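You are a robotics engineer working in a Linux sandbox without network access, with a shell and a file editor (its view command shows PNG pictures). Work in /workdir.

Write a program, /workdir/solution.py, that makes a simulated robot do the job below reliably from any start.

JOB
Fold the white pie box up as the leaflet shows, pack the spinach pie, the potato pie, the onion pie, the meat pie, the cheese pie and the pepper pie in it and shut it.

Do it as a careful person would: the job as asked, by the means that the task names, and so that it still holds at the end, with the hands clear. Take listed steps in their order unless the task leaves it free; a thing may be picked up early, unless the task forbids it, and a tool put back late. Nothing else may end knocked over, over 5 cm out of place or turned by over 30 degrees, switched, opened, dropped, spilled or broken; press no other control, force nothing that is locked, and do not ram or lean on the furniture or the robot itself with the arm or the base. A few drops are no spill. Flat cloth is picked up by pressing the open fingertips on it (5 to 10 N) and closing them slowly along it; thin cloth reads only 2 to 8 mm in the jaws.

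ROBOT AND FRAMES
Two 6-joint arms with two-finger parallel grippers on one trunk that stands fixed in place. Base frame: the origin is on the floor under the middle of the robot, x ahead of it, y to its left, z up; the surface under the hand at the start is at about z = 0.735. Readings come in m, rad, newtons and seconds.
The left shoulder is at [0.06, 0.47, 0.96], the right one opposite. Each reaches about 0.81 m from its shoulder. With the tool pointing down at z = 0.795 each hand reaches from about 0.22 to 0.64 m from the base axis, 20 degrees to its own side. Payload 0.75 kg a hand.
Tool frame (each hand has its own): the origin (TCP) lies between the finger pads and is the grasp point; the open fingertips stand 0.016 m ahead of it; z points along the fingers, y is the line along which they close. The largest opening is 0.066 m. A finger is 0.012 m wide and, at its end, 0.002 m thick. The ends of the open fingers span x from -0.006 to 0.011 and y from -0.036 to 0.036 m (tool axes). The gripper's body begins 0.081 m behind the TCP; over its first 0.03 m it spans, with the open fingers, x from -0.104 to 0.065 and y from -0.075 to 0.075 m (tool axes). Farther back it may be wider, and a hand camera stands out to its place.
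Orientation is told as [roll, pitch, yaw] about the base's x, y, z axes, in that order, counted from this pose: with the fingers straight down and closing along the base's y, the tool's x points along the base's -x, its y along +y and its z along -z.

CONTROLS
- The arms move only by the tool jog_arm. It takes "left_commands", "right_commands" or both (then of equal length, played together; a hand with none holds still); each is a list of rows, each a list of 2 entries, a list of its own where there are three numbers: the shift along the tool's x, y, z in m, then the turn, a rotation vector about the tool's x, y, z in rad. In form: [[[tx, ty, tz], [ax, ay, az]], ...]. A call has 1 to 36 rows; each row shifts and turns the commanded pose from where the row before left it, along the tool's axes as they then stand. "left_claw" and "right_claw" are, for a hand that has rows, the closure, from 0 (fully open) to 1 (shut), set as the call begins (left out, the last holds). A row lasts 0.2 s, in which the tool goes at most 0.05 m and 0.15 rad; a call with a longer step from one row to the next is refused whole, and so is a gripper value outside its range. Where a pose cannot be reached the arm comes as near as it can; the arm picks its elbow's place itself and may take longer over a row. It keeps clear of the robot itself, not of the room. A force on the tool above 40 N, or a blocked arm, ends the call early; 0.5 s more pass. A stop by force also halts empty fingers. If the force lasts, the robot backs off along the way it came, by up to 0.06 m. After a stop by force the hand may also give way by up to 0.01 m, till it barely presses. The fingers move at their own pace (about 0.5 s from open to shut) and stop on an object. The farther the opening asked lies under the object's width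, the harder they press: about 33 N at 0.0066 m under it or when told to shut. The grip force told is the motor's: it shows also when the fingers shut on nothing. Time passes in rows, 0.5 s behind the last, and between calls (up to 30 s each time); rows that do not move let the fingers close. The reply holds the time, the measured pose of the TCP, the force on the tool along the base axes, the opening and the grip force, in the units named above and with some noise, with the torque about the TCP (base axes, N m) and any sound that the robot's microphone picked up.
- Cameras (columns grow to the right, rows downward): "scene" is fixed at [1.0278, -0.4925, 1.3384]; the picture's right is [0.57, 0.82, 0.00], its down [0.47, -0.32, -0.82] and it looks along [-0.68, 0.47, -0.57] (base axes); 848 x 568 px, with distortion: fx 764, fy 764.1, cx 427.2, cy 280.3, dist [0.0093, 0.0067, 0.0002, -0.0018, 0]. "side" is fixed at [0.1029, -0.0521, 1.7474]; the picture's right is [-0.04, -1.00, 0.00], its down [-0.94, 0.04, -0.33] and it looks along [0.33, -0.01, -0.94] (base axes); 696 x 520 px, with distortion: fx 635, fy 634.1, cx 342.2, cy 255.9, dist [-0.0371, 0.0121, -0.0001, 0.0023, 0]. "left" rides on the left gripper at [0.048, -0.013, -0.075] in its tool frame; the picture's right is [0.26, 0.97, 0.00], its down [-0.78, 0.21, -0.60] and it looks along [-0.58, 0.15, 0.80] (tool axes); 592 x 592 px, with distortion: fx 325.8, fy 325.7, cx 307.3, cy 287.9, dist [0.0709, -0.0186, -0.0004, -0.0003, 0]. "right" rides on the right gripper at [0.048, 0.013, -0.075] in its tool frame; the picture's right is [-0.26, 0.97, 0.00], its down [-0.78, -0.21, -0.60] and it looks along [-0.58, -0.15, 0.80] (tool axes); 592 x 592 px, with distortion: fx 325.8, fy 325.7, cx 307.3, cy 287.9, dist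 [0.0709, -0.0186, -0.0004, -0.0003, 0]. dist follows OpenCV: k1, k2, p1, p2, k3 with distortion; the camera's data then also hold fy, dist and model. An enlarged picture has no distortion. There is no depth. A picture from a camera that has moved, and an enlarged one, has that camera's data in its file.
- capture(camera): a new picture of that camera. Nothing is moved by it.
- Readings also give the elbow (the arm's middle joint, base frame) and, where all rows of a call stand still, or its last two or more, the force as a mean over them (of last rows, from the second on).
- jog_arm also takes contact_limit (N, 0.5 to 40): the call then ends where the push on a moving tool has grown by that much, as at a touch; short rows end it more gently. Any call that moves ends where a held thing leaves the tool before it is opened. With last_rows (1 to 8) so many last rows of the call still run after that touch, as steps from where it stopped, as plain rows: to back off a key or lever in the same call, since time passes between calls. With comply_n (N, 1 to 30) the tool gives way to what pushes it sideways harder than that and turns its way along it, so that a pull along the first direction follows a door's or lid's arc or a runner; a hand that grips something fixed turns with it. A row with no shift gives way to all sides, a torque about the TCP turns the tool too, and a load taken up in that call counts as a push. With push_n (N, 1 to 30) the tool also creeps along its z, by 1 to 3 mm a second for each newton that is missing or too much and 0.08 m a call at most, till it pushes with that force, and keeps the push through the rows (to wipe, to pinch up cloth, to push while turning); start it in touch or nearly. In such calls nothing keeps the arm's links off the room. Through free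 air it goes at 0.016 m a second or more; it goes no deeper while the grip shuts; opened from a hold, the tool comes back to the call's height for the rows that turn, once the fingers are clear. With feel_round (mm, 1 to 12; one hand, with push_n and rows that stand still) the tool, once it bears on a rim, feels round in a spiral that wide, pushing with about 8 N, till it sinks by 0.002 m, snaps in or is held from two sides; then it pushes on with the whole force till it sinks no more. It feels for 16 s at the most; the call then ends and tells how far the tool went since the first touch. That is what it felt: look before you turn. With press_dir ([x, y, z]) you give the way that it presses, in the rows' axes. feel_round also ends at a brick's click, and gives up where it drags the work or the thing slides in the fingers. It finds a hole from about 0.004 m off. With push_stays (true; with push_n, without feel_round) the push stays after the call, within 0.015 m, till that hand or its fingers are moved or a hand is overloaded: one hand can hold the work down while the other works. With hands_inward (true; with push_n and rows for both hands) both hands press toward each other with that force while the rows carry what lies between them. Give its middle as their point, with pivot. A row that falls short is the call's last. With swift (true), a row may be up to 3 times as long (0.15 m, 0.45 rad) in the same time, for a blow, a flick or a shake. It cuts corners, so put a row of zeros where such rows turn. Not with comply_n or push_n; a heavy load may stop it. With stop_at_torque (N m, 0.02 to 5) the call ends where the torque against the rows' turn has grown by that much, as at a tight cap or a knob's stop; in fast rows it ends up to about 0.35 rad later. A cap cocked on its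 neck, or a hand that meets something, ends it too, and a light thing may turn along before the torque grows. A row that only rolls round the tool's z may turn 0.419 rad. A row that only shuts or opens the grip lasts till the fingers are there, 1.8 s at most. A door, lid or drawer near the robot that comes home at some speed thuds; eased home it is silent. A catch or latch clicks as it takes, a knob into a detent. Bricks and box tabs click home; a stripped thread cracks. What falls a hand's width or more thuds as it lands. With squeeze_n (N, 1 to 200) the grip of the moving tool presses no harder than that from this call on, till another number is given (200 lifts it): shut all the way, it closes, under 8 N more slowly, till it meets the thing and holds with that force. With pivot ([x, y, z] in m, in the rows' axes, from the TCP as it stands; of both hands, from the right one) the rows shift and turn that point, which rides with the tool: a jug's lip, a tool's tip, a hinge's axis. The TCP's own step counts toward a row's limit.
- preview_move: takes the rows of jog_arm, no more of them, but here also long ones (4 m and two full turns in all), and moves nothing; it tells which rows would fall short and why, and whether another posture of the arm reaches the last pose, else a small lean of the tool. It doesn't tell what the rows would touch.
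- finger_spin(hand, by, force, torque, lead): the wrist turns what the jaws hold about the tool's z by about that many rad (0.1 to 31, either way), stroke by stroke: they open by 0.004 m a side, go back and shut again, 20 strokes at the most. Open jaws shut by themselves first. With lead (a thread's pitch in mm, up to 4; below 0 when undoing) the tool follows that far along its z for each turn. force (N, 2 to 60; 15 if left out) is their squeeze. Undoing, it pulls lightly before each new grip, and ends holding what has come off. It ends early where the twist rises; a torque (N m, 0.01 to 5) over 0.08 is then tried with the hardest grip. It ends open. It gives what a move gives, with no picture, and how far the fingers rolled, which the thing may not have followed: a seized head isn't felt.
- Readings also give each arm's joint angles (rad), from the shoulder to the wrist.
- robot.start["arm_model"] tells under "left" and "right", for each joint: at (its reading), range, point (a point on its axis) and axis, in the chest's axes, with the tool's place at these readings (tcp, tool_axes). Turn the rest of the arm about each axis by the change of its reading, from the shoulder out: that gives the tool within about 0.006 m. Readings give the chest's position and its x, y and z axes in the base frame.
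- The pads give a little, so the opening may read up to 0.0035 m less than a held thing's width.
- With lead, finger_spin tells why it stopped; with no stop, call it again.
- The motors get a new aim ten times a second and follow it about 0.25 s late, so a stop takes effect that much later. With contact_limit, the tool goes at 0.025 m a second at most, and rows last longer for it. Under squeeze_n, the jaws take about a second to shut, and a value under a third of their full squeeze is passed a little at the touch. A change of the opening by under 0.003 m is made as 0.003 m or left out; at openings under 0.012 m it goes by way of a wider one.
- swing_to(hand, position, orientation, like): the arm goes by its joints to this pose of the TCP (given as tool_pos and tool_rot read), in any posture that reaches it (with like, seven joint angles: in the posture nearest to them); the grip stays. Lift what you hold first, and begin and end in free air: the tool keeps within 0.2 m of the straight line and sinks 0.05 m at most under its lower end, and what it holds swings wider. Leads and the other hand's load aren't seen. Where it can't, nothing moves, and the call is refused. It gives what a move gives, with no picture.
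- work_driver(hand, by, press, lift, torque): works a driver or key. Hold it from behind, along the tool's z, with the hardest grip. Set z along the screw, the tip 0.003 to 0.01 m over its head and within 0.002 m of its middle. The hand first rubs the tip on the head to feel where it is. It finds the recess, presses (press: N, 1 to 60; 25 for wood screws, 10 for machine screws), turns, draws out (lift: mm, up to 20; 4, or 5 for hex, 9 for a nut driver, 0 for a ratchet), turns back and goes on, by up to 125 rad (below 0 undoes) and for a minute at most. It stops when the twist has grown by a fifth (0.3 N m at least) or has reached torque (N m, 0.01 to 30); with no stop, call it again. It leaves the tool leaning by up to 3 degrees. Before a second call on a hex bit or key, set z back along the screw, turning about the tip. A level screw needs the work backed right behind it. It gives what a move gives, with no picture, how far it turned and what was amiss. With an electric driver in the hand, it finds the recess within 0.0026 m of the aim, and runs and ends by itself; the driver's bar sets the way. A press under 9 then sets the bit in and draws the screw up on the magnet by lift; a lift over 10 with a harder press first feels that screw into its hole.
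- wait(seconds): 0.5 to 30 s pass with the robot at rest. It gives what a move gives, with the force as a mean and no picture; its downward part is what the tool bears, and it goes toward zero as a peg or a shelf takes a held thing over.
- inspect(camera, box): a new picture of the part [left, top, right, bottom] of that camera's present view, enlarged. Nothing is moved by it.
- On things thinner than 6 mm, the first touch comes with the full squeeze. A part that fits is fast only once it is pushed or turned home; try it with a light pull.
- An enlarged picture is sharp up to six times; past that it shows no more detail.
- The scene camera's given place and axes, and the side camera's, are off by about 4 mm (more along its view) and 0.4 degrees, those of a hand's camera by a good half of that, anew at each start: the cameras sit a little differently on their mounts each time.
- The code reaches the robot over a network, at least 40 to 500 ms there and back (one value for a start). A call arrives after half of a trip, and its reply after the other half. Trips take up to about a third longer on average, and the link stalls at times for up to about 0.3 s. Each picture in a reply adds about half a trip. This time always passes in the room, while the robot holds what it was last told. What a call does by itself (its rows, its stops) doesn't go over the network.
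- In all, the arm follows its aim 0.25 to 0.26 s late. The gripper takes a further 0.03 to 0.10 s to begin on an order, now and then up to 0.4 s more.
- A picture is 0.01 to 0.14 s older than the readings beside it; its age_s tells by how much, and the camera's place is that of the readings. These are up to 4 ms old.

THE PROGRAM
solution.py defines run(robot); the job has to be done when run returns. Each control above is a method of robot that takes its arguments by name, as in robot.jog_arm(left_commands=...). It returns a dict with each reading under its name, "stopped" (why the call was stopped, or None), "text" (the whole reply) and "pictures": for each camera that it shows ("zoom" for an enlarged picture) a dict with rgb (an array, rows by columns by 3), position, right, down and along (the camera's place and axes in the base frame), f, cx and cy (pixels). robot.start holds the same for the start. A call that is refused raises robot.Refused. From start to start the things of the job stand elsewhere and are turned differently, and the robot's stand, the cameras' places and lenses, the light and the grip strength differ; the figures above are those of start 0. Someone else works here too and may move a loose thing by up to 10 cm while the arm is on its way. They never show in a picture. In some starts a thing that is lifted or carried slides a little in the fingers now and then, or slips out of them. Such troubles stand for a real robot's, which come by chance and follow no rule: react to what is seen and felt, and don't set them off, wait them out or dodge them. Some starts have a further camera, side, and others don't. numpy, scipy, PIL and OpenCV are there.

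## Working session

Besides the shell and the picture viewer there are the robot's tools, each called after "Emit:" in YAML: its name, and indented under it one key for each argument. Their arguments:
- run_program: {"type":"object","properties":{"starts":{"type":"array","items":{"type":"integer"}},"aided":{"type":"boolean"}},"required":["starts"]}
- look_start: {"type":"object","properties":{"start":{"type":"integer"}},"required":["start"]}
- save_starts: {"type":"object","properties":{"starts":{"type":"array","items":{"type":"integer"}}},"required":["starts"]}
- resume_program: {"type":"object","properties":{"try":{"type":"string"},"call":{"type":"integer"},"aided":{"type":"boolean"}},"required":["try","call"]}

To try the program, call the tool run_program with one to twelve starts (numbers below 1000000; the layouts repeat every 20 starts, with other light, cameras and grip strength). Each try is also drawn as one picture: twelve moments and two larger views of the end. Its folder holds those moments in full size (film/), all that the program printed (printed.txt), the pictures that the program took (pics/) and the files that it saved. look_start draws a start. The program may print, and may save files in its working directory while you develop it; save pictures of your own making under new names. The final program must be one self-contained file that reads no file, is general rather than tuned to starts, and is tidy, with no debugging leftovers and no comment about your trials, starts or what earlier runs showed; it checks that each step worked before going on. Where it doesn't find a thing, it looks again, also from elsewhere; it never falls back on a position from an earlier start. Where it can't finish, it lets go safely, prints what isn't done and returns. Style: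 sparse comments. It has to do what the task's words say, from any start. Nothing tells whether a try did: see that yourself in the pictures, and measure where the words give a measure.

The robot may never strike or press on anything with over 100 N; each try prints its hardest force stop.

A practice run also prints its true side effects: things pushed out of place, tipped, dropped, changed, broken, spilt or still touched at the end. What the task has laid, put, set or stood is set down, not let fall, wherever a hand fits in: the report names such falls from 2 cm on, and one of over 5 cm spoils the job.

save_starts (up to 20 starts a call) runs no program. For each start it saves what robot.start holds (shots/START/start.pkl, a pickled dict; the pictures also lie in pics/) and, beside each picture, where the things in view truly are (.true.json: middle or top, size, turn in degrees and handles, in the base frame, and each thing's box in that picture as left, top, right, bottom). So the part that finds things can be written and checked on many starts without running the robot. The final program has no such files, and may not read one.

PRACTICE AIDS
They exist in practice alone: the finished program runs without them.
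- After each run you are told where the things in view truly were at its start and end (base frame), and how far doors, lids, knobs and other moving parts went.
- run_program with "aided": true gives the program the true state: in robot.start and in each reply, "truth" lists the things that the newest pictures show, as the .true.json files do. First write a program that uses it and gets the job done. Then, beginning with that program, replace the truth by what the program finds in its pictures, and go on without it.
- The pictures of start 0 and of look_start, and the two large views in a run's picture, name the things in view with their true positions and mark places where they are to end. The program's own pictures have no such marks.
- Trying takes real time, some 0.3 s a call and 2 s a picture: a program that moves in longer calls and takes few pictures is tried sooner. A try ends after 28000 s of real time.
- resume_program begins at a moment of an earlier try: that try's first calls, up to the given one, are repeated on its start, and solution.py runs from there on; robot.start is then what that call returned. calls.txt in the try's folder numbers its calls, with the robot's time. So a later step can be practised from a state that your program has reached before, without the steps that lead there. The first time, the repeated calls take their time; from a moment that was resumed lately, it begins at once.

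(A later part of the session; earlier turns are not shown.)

```bash
cd /workdir && cat src/g_fold.py src/h_lid.py
```

```text
STATION = dict(x=0.41, y=0.055, yaw=0.0, **LEVEL)
WALL = ('side', -1)
# A crease keeps this share of the angle that it is folded to.
KEPT = 0.575
HANGING, STRAIGHT = dict(back=5.5, lid=5.5, lip=2), dict(back=0, lid=0, lip=0)


class Folding(Job):
    """The leaflet's steps up to the rolled front."""

    def drag(self, x, y):
        """Slides the flat blank square to a new place under the fingertips of both hands."""
        spots = {self.right: (-40, -130, aim(50, 15)), self.left: (30, 170, aim(-35, 10))}
        self.press(spots, 7)
        local = {arm: apply(inv(self.box), arm.goal[:3, 3]) for arm in spots}
        goal = flat_pose(x, y, 0)
        way = line(self.box, goal, 0.014, 0.045)
        pull = 3 * unit(goal[:3, 3] - self.box[:3, 3] + 1e-9) - 7 * EZ
        self.rig.follow({arm: [pose(apply(B, local[arm]), spots[arm][2]) for B in way] for arm in spots},
                        forces={arm: pull for arm in spots})
        self.state.update(place_of(goal))
        self.lift(*spots)

    def find_table_edge(self):
        arm = self.left
        for x, y in ((0.36, 0.33), (0.33, 0.41), (0.4, 0.27)):
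            self.rig.swing({arm: pose([x, y, 0.95], aim(10, 5))}, claws={arm: 0})
            edge = table_edge(self.rig.picture(arm.name), arm.camera)
            if edge is not None:
                log('edge', edge)  # dev
                return edge
        raise Trouble('the edge of the table was not found')

    def take_lip(self):
        """Slides the lip out over the edge of the table, where the left hand can grip it."""
        rig, arm = self.rig, self.left
        y = self.find_table_edge() - 0.322
        self.overlook(arm, 100)
        for _ in range(4):
            self.drag(STATION['x'], y)
            self.park(self.right)
            self.approach(arm, lambda: self.tip(0, 270, 130, aim(-90, 10)), claw=0)
            if abs(self.state['x'] - STATION['x']) < 0.025 and abs(self.state['y'] - y) < 0.005 and abs(self.state['yaw']) < 3.5:
                break
        else:
            raise Trouble('the box would not slide to the edge of the table')
        rig.swing({arm: self.tip(0, 390, 90, aim(-90, 65, -90))}, claws={arm: claw_for(0.04)}, rest=0)
        self.take(arm, 'lip', self.clasp('lip', 0, 11, flip=-1), angle=12, look=False)
        self.move(HANGING)

    def raise_far_side(self):
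        arm, name, tilted = self.right, ('side', 1), {**STATION, **STRAIGHT}
        self.move(dict(STATION, x=0.43, roll=15), dict(tilted, x=0.425, roll=30), dict(x=0.345, roll=75))
        self.take(arm, name, self.clasp(name, -70, 22, -17, 1), angle=12, opening=0.052)
        self.move({**tilted, name: 60, 'x': 0.35, 'roll': 75}, {name: 146, 'x': 0.413, 'roll': 40})
        peek(self, 'folded', (50, 0, 0), 0.2)  # dev
        self.rig.robot.wait(seconds=4)
        self.move({name: 146 * KEPT, 'x': 0.373, 'roll': 62})
        self.let_go(arm)
        self.rig.swing({arm: pose([0.33, -0.2, 0.98], aim(40, 10))})
        self.move(dict(x=0.425, roll=30), {**STATION, **HANGING, 'x': 0.42})

    def raise_near_side(self):
        arm, tilted = self.right, {**STATION, **STRAIGHT, 'x': 0.42}
        self.move(dict(tilted, roll=-30), dict(roll=-58))
        self.take(arm, WALL, self.clasp(WALL, -74, 27, 20, -1), angle=12, opening=0.052)
        self.move({**tilted, WALL: 60, 'roll': -30}, {**STATION, **HANGING, WALL: 110, 'x': 0.39}, {WALL: 144, 'x': 0.375})
        peek(self, 'folded', (-50, 0, 0), 0.2)  # dev
        self.rig.robot.wait(seconds=4)
        self.move({**STATION, WALL: 146 * KEPT})

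    def raise_sides(self):
        left, right = self.left, self.right
        low = [name for name in SIDES if self.state[name] < 65]
        if low:
            self.take_lip()
            if ('side', 1) in low:
                self.raise_far_side()
            if WALL in low:
                self.raise_near_side()
            self.let_go(left, 0.02, 0.06)
            self.state.update(STRAIGHT)
            self.lift(left)
            if right in self.held:
                self.let_go(right)
            self.park(right)
            self.overlook(left, 50, dict.fromkeys(low, 30))
        need(min(self.state[name] for name in SIDES) > 65, 'a side does not stand')

    def take_wall(self, arm, opening=0.04):
        """Grips the near side as a handle for the box."""
        local = self.clasp(WALL, 52, 18, -28, 1) if arm is self.left else self.clasp(WALL, 62, 18, 25, -1)
        self.take(arm, WALL, local, angle=82, opening=opening)

    def fetch(self, arm, x, y):
        """Brings the box back by its near side if it has strayed from a place."""
        if np.hypot(self.state['x'] - x, self.state['y'] - y) > 0.03 or abs(self.state['yaw']) > 9:
            self.take_wall(arm, 0.03)
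            self.move(dict(STATION, x=x, y=y))
            self.let_go(arm, 0.025)
            self.overlook(arm, 30, {WALL: 8})

    def push_ear(self, arm, name, R, to, radius):
        """A fingertip folds an ear past upright, so that it springs back to upright."""
        rig, side, path = self.rig, ('side', name[1]), []
        for angle in np.linspace(self.state[name] - 18, to, 18):
            state = {**self.state, name: angle, side: self.state[side] - 4 * max(0, angle - 90) / 75}
            path.append(self.against(name, state, self.box[:3, :3] @ R, name[1] * 108.5, radius, level=True))
        rig.swing({arm: up(path[0], 0.06)}, claws={arm: 1}, rest=0)
        rig.go(arm, path[0], step=0.02, rest=0)
        rig.follow({arm: path}, free=False)
        peek(self, f'{name}', (60 * name[1], 100 if name[0] == 'heel' else -100, 0), 0.13)  # dev
        rig.robot.wait(seconds=4)
        rig.follow({arm: path[:-10:-1] + line(path[-9], up(path[-9], 0.06), 0.02)}, free=False)
        self.state[name] = to * KEPT

    def square(self, arm, name, R):
        """Pushes a side that leans out back upright."""
        end = self.against(name, {**self.state, name: 97}, self.box[:3, :3] @ R, -70, 22, level=True)
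        start = pose(self.box[:3, 0] * name[1] * 0.028) @ end
        self.rig.go(arm, up(start, 0.05), start, step=0.025, rest=0)
        self.rig.go(arm, end, step=0.006, free=False)
        self.rig.go(arm, start, up(start, 0.05), step=0.02, free=False, rest=0)
        self.state[name] = 82

    def fold_heels(self):
        left, right = self.left, self.right
        self.fetch(left, STATION['x'], STATION['y'])
        low = [name for name in HEELS if self.state[name] < 80]
        if low:
            self.rig.swing({left: self.tip(20, 170, 110, aim(-60, 22))}, rest=0)
            self.press({right: (0, -30, aim(88, 38))}, 9, 0.066)
            for name in low:
                self.approach(left, lambda: self.tip(20 * name[1], 170, 110, aim(-60, 15)), {**dict.fromkeys(SIDES, 6), ('heel', 1): 6})
                self.push_ear(left, name, aim(-60 if name[1] > 0 else -85, 22), 165, 33)
            self.lift(right)
            self.park(right)
            self.state[WALL] -= 10 * (('heel', -1) in low)
            self.overlook(left, 50, {**dict.fromkeys(SIDES, 10), **dict.fromkeys(low, 30)})
        need(min(self.state[name] for name in HEELS) > 80, 'a back ear is not folded in')

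    def fold_ears(self):
        left, right = self.left, self.right
        self.fetch(left, STATION['x'], STATION['y'])
        low = [name for name in EARS if self.state[name] < 70]
        if low:
            self.press({left: (0, 35, aim(-90, 35))}, 9, 0.066)
            for name in low:
                self.approach(right, lambda: self.tip(0, -160, 110, aim(65, 15)), {**dict.fromkeys(SIDES, 6), ('ear', 1): 6})
                if name[1] > 0:
                    self.push_ear(right, name, aim(70, 28), 142, 37)
                    self.square(right, ('side', 1), aim(70, 28))
                else:
                    self.push_ear(right, name, aim(85, 20), 142, 35)
                    self.state[WALL] = max(self.state[WALL], 75)
            self.lift(left)
            self.park(left)
            self.overlook(right, -40, {**dict.fromkeys(SIDES, 8), **dict.fromkeys(low, 30)})
        need(min(self.state[name] for name in EARS) > 70, 'a front ear is not folded in')

    def raise_front(self):
        """The left hand tips the box by its near side, so that the right one can grip the front and fold it up."""
        right, station = self.right, dict(STATION, y=0.08)
        self.move({**station, 'roll': -25, WALL: 88})
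        self.take(right, 'inner', self.clasp('inner', -50, 17, 5, 1), angle=35, standoff=0.045)
        self.move({**station, WALL: 91, 'front': 50, 'top': 0, 'inner': 5}, dict(front=88, inner=0))
        self.rig.robot.wait(seconds=3)
        self.move(dict(front=55))
        self.let_go(right, 0.03, 0.04)
        self.state.update(front=42, inner=5)
        peek(self, 'front up', (-50, -100, 0), 0.2)  # dev

    def roll_front(self):
        """One finger pushes the front upright and over; then both fingers come down astride it."""
        rig, arm, left = self.rig, self.right, self.left
        fresh = self.state['top'] + self.state['inner'] < 40

        def push(front, bend, lean, radius):
            R = self.box[:3, :3] @ aim(90, lean, 90)
            if fresh:
                return self.against('inner', {**self.state, 'front': front, 'top': bend * 0.75, 'inner': bend * 0.25}, R, -45, radius, 0.04)
            return self.against('front', {**self.state, 'front': front}, R, -45, radius + 13, 0.04)
        rig.follow({left: [left.goal] * 2}, forces={left: -8 * EZ})
        front = self.state['front'] + 10
        start = pose(self.box[:3, :3] @ [0, -0.015, 0]) @ push(front - 6, 0, 40, 21)
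        rig.go(arm, pose([0, -0.02, 0.05]) @ start, start, claw=claw_for(0.04))
        path = [push(angle, 0, 40 - 5 * s, 21 + 2 * s) for angle, s in np.linspace((front, 0), (90, 1), 7)]
        path += [push(90, bend, 35 - bend / 3, 23 + bend / 60) for bend in (15, 30, 45, 60) if fresh]
        rig.follow({arm: path + line(path[-1], self.tip(-48, -85, 50 if fresh else 36, aim(0, 3)), 0.006, 0.08)}, free=False)
        peek(self, 'over', (-30, -100, 0), 0.15)  # dev
        rig.go(arm, self.tip(-48, -86, 9, aim(0, 18)), step=0.006, free=False)
        rig.go(arm, self.tip(-48, -93.1, 9, aim(0, 18)), step=0.003, claw=1, squeeze_n=40, free=False, rest=4)
        self.pinch_roll()
        self.state.update({'front': 90, 'top': 66, 'inner': 114, **dict.fromkeys(EARS + SIDES, 90)})

    def pinch_roll(self):
        """A hard pinch lays the inner wall against the front; a light one then lets it slide."""
        rig, arm = self.rig, self.right
        opening = rig.shut(arm, squeeze_n=40)
        peek(self, f'pinch {arm.opening}', (-30, -100, 0), 0.15)  # dev
        need(0.006 < opening < 0.0115, 'the front did not roll over')
        rig.grip(arm, claw_for(0.013), rows=1)
        rig.grip(arm, 1, squeeze_n=12, rows=7)

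    def click_tabs(self):
        """The left hand presses the roll down while the right one keeps it together; gives whether it clicked."""
        rig, left, right = self.rig, self.left, self.right
        self.approach(left, lambda: self.tip(45, 40, 60, aim(-90, 25)), {'top': 5, 'inner': 5})
        R = aim(-90, 69, -90)
        end = lowest_point(R, 0)
        rig.go(left, self.tip(40, 10, 110, aim(-90, 50), end), claw=1)
        rig.swing({left: self.tip(40, -30, 100, R, end)})
        for v in (-98, -95, -101):
            ridge = self.tip(40, v, 48, R, end)
            rig.go(left, up(ridge, 0.03), up(ridge, 0.012), step=0.01)
            rig.settle(left, up(ridge, 0.008))
            rig.go(left, up(ridge, -0.004), step=0.003, free=False)
            for force in (8, 15, 21, 27, 33, 33):
                if rig.clicks < 2:
                    rig.follow({left: [left.goal], right: [right.goal]}, forces={left: -force * EZ, right: -12 * EZ}, rest=3)
                    peek(self, f'push {force} {right.opening} {where(self, right)} {where(self, left, end)}', (40, -95, 30), 0.08)  # dev
            rig.go(left, up(ridge, 0.03), free=False, rest=0)
            if rig.clicks >= 2:
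                break
            rig.go(right, right.goal, free=False)
            self.pinch_roll()
        rig.go(left, self.tip(40, -30, 110, R, end), free=False)
        return rig.clicks >= 2

    def close_front(self):
        rig, left, right = self.rig, self.left, self.right
        if self.state['front'] < 84 or self.state['top'] + self.state['inner'] < 165:
            rig.swing({right: self.tip(-55, -200, 120, aim(95, 30, 90))}, rest=0)
            self.take_wall(left)
            if self.state['front'] < 30:
                self.raise_front()
            else:
                self.move({**STATION, 'y': 0.08, WALL: 91})
            rig.clicks = 0
            self.roll_front()
            self.let_go(left, 0.025, 0.04)
            clicked = self.click_tabs()
            rig.go(right, pose([0, -self.state['y'], 0.001]) @ right.goal, step=0.015, free=False)
            self.state.update(y=0.0, top=80, inner=100)
            rig.grip(right, 0.6, squeeze_n=200)
            rig.go(right, back(right.goal, 0.05))
            self.park(right)
            self.overlook(left, 20, {'front': 5 if clicked else 20})
        need(self.state['front'] > 84 and self.state['top'] + self.state['inner'] > 165, 'the front does not stay rolled')


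PACKING = dict(x=0.39, y=-0.01)
# The strokes that lay a flap over: the opening in mm, the hand's tilt and the force on the standing finger.
FLAT = ((55, 22, 21), (45, 30, 21), (35, 35, 20), (25, 33, 17), (16, 24, 15), (16, 8, 13))
PARTLY = FLAT[:3] + ((29, 35, 18),)
# For each of the lid's flaps: where the box is held while it is bent and the grip that bends it,
# the grip, strokes and seconds that crease it, the angle at which it then rests and the least that will do.
Flap = namedtuple('Flap', 'x bending creasing strokes hold rest least')
FLAPS = {('wing', -1): Flap(0.44, (288, 19, -68, -1), (240, 20, -15, 1), FLAT, 0.5, 94, 85),
         ('wing', 1): Flap(0.39, (288, 19, 68, 1), (235, 20, -18, -1), FLAT, 0.5, 94, 85),
         'lip': Flap(0.40, (0, 17, 0, -1), (0, 20, 0, 1), PARTLY, 4, 71, 63)}
# The left fingertips' radius on the lid and their lean, by the angle between lid and table.
BEHIND = np.array([(45, 165, 80), (100, 135, 70), (135, 105, 50), (156, 105, 38), (166, 105, 35), (181, 105, 28)])


class Closing(Folding):
    """The leaflet's steps on the lid."""

    def bend_flaps(self, names):
        """The right hand tips the lid up off the table, and the left one grips its flaps and bends them."""
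        left = self.left
        self.move(dict(STATION, x=0.44, y=0.0, pitch=-16, back=-2, lid=-1))
        for name in names:
            self.move(dict(x=FLAPS[name].x, y=0.0, yaw=0.0, roll=0.0, pitch=-16))
            self.take(left, name, self.clasp(name, *FLAPS[name].bending), angle=5, opening=0.045, standoff=0.06)
            self.move({name: 108}, pace=1.5)
            self.rig.robot.wait(seconds=2)
            self.move({name: 63}, pace=1.5)
            self.let_go(left, 0.02, 0.075)
            self.state[name] = 57
        self.rig.swing({left: self.tip(0, 250, 120, aim(-90, 30))}, claws={left: 0.3})

    def crease_flap(self, name):
        """One finger stands on the lid while the other closes over the flap and lays it flat."""
        rig, arm, flap = self.rig, self.left, FLAPS[name]

        def stand(opening, tilt):
            anchor = min(42, 57.5 - 35 * np.cos(np.radians(self.state[name])))
            R = (placed({**self.state, name: 90 + tilt})[name] @ self.clasp(name, *flap.creasing))[:3, :3]
            spot = apply(placed(self.state)['lid'] @ crease(name, flap.creasing[0]), [-anchor / 1000, 0, CARD / 2])
            return pose(spot - R @ lowest_point(R, opening / 1000), R)
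        self.approach(arm, lambda: up(stand(66, 15), 0.06))
        rig.go(arm, up(stand(66, 15), 0.04), up(stand(66, 15), 0.008), step=0.012)
        rig.go(arm, stand(66, 15), step=0.004, free=False)
        inward = -(placed(self.state)['lid'] @ crease(name))[:3, 0]
        rig.go(arm, arm.goal, force=-20 * EZ, rest=2)
        for opening, tilt, force in flap.strokes:
            rig.go(arm, stand(opening, tilt), step=0.008, claw=1 - opening / 66, force=2 * inward - force * EZ)
        rig.robot.wait(seconds=flap.hold)
        rig.go(arm, arm.goal, force=-5 * EZ)
        rig.go(arm, up(stand(50, 10), 0.01), up(stand(50, 10), 0.06), claw=claw_for(0.05), free=False)
        self.state[name] = flap.rest
        self.overlook(arm, 230, {name: 20})

    def fold_flaps(self):
        left, right = self.left, self.right
        low = [name for name, flap in FLAPS.items() if self.state[name] < flap.least]
        if low:
            self.rig.swing({left: self.tip(-50, 370, 200, aim(-90, 40))}, claws={left: 0.3})
            self.take_wall(right)
            flat = [name for name in low if self.state[name] < 42]
            if flat:
                self.bend_flaps(flat)
            self.move(dict(STATION, back=0, lid=0, **PACKING))
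            self.overlook(left, 230, dict.fromkeys(flat, 20))
            for name in low:
                for _ in range(3):
                    if 42 < self.state[name] < FLAPS[name].least:
                        self.crease_flap(name)
            self.let_go(right, 0.04, 0.06)
        need(all(self.state[name] > flap.least for name, flap in FLAPS.items()), 'a flap of the lid does not stand')

    def behind(self, state, radius, lean):
        return self.against('lid', state, rotv(EZ * np.radians(state['yaw'])) @ aim(-90, lean), 0, radius, 0.04, finger=0)

    def push_lid(self, start, *stops, count=6, **options):
        """The left fingertips push the lid from behind; a stop is a change of state, their radius and their lean."""
        path = []
        for change, *end in stops:
            for s in np.linspace(0, 1, count + 1)[1:]:
                path.append(self.behind(between(self.state, change, s), *(np.array(start) * (1 - s) + s * np.array(end))))
            self.state, start = between(self.state, change, 1), end
        self.rig.follow({self.left: path}, free=False, **options)

    def raise_lid(self):
        """Lifts the lid by its near wing, then pushes the back upright from under it."""
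        rig, left, right, wing = self.rig, self.left, self.right, ('wing', -1)
        self.fetch(right, **PACKING)
        self.press({right: (20, -38, aim(88, 21))}, 10, 0.066)
        if self.state['back'] < 17:
            self.take(left, wing, self.clasp(wing, 250, 18, -40, 1))
            self.move(dict(back=73, lid=6), pace=1.2)
            rig.robot.wait(seconds=2)
            self.move(dict(back=36, lid=2), pace=1.5)
            self.let_go(left, 0.025, 0.05)
            self.state.update(back=23, lid=0)
        self.approach(left, lambda: self.tip(0, 400, 220, aim(-90, 55)), {'back': 10}, claw=0.4)
        need(self.state['back'] + self.state['lid'] > 15, 'the lid does not stay off the table')
        under = up(self.behind(self.state, 160, 75), -0.012)
        rig.swing({left: pose(EY * 0.08) @ under})
        rig.go(left, under)
        self.push_lid((160, 75), (dict(back=72, lid=10), 110, 80), (dict(back=92, lid=10), 60, 70))
        peek(self, 'up', (0, 100, 50), 0.25)  # dev
        rig.robot.wait(seconds=4)
        self.push_lid((60, 70), (dict(back=72, lid=8), 80, 80), (dict(back=45, lid=4), 100, 85), count=4)
        rig.go(left, pose(EY * 0.1) @ left.goal)
        self.lift(right)
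        self.state.update(back=48, lid=2)
        self.overlook(right, 30, {'back': 15})
        need(self.state['back'] > 32, 'the back does not stand')

    def lower_lid(self, *lids, **options):
        for lid in lids:
            start, end = ([np.interp(angle, BEHIND[:, 0], column) for column in BEHIND.T[1:]]
                          for angle in (self.state['back'] + self.state['lid'], 90 + lid))
            self.push_lid(start, (dict(back=90, lid=lid), *end), **options)

    def tuck_lid(self):
        """The left hand lowers the lid while the right one holds the front and leads the lip in behind it."""
        rig, left, right = self.rig, self.left, self.right

        def horn(lean=45):
            return turn_about(apply(self.box, [0, -0.092, 0.040]), self.box[:3, 0], np.radians(lean - 45)) @ self.tip(0, -92, 37, aim(90, 45, 90))

        def behind(gap):
            radius, lean = (np.interp(self.state['back'] + self.state['lid'], BEHIND[:, 0], column) for column in BEHIND.T[1:])
            return self.behind({**self.state, 'back': self.state['back'] - gap}, radius, lean)
        rig.swing({left: behind(20)}, claws={left: 0.4})
        self.approach(right, lambda: back(horn(), 0.06), {'back': 6}, claw=claw_for(0.036))
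        rig.go(right, back(horn(), 0.025), horn(), step=0.012)
        rig.settle(right, horn())
        rig.grip(right, 1, squeeze_n=6, rows=4)
        need(0.009 < rig.shut(right, squeeze_n=6) < 0.021, 'the right hand got no hold of the front')
        rig.go(left, behind(8))
        self.state['back'] -= 8
        self.lower_lid(*[lid for lid in (10, 45) if lid > self.state['lid']], 66)
        peek(self, f'up {right.opening}', (0, 0, 50), 0.2)  # dev
        rig.go(right, horn(33), horn(20), step=0.008, free=False)
        self.lower_lid(76, 82, count=3, forces={left: -4 * EZ})
        peek(self, 'lid 82', (0, -60, 50), 0.12)  # dev
        rig.go(right, horn(33), horn(), step=0.008, free=False)
        self.lower_lid(87, count=3, forces={left: -4 * EZ})
        rig.grip(right, claw_for(right.opening + 0.004), squeeze_n=200)
        rig.go(right, up(back(right.goal, 0.04), 0.005), step=0.01, free=False)
        self.state['lip'] = 88

    def press_lid(self):
        rig, left = self.rig, self.left
        self.lower_lid(91, count=3, forces={left: -14 * EZ})
        rig.robot.wait(seconds=10)
        peek(self, 'pressed', (0, -60, 50), 0.12)  # dev
        rig.go(left, left.goal, force=-3 * EZ)
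        rig.go(left, up(left.goal, 0.03), step=0.01, free=False)
        peek(self, 'off', (0, 0, 50), 0.2)  # dev

    def shut(self):
        rig, left, right = self.rig, self.left, self.right
        if self.state['back'] + self.state['lid'] < 170:
            self.fetch(right, **PACKING)
            self.tuck_lid()
        else:
            self.approach(left, lambda: up(self.behind(self.state, 105, 28), 0.06), claw=0.4)
            rig.go(left, self.behind(self.state, 105, 28), step=0.01)
        self.press_lid()
        self.park(left)
        self.overlook(right, 0, {'back': 3, 'lid': 4})
        need(self.state['back'] + self.state['lid'] > 179, 'the lid does not stay down')
```

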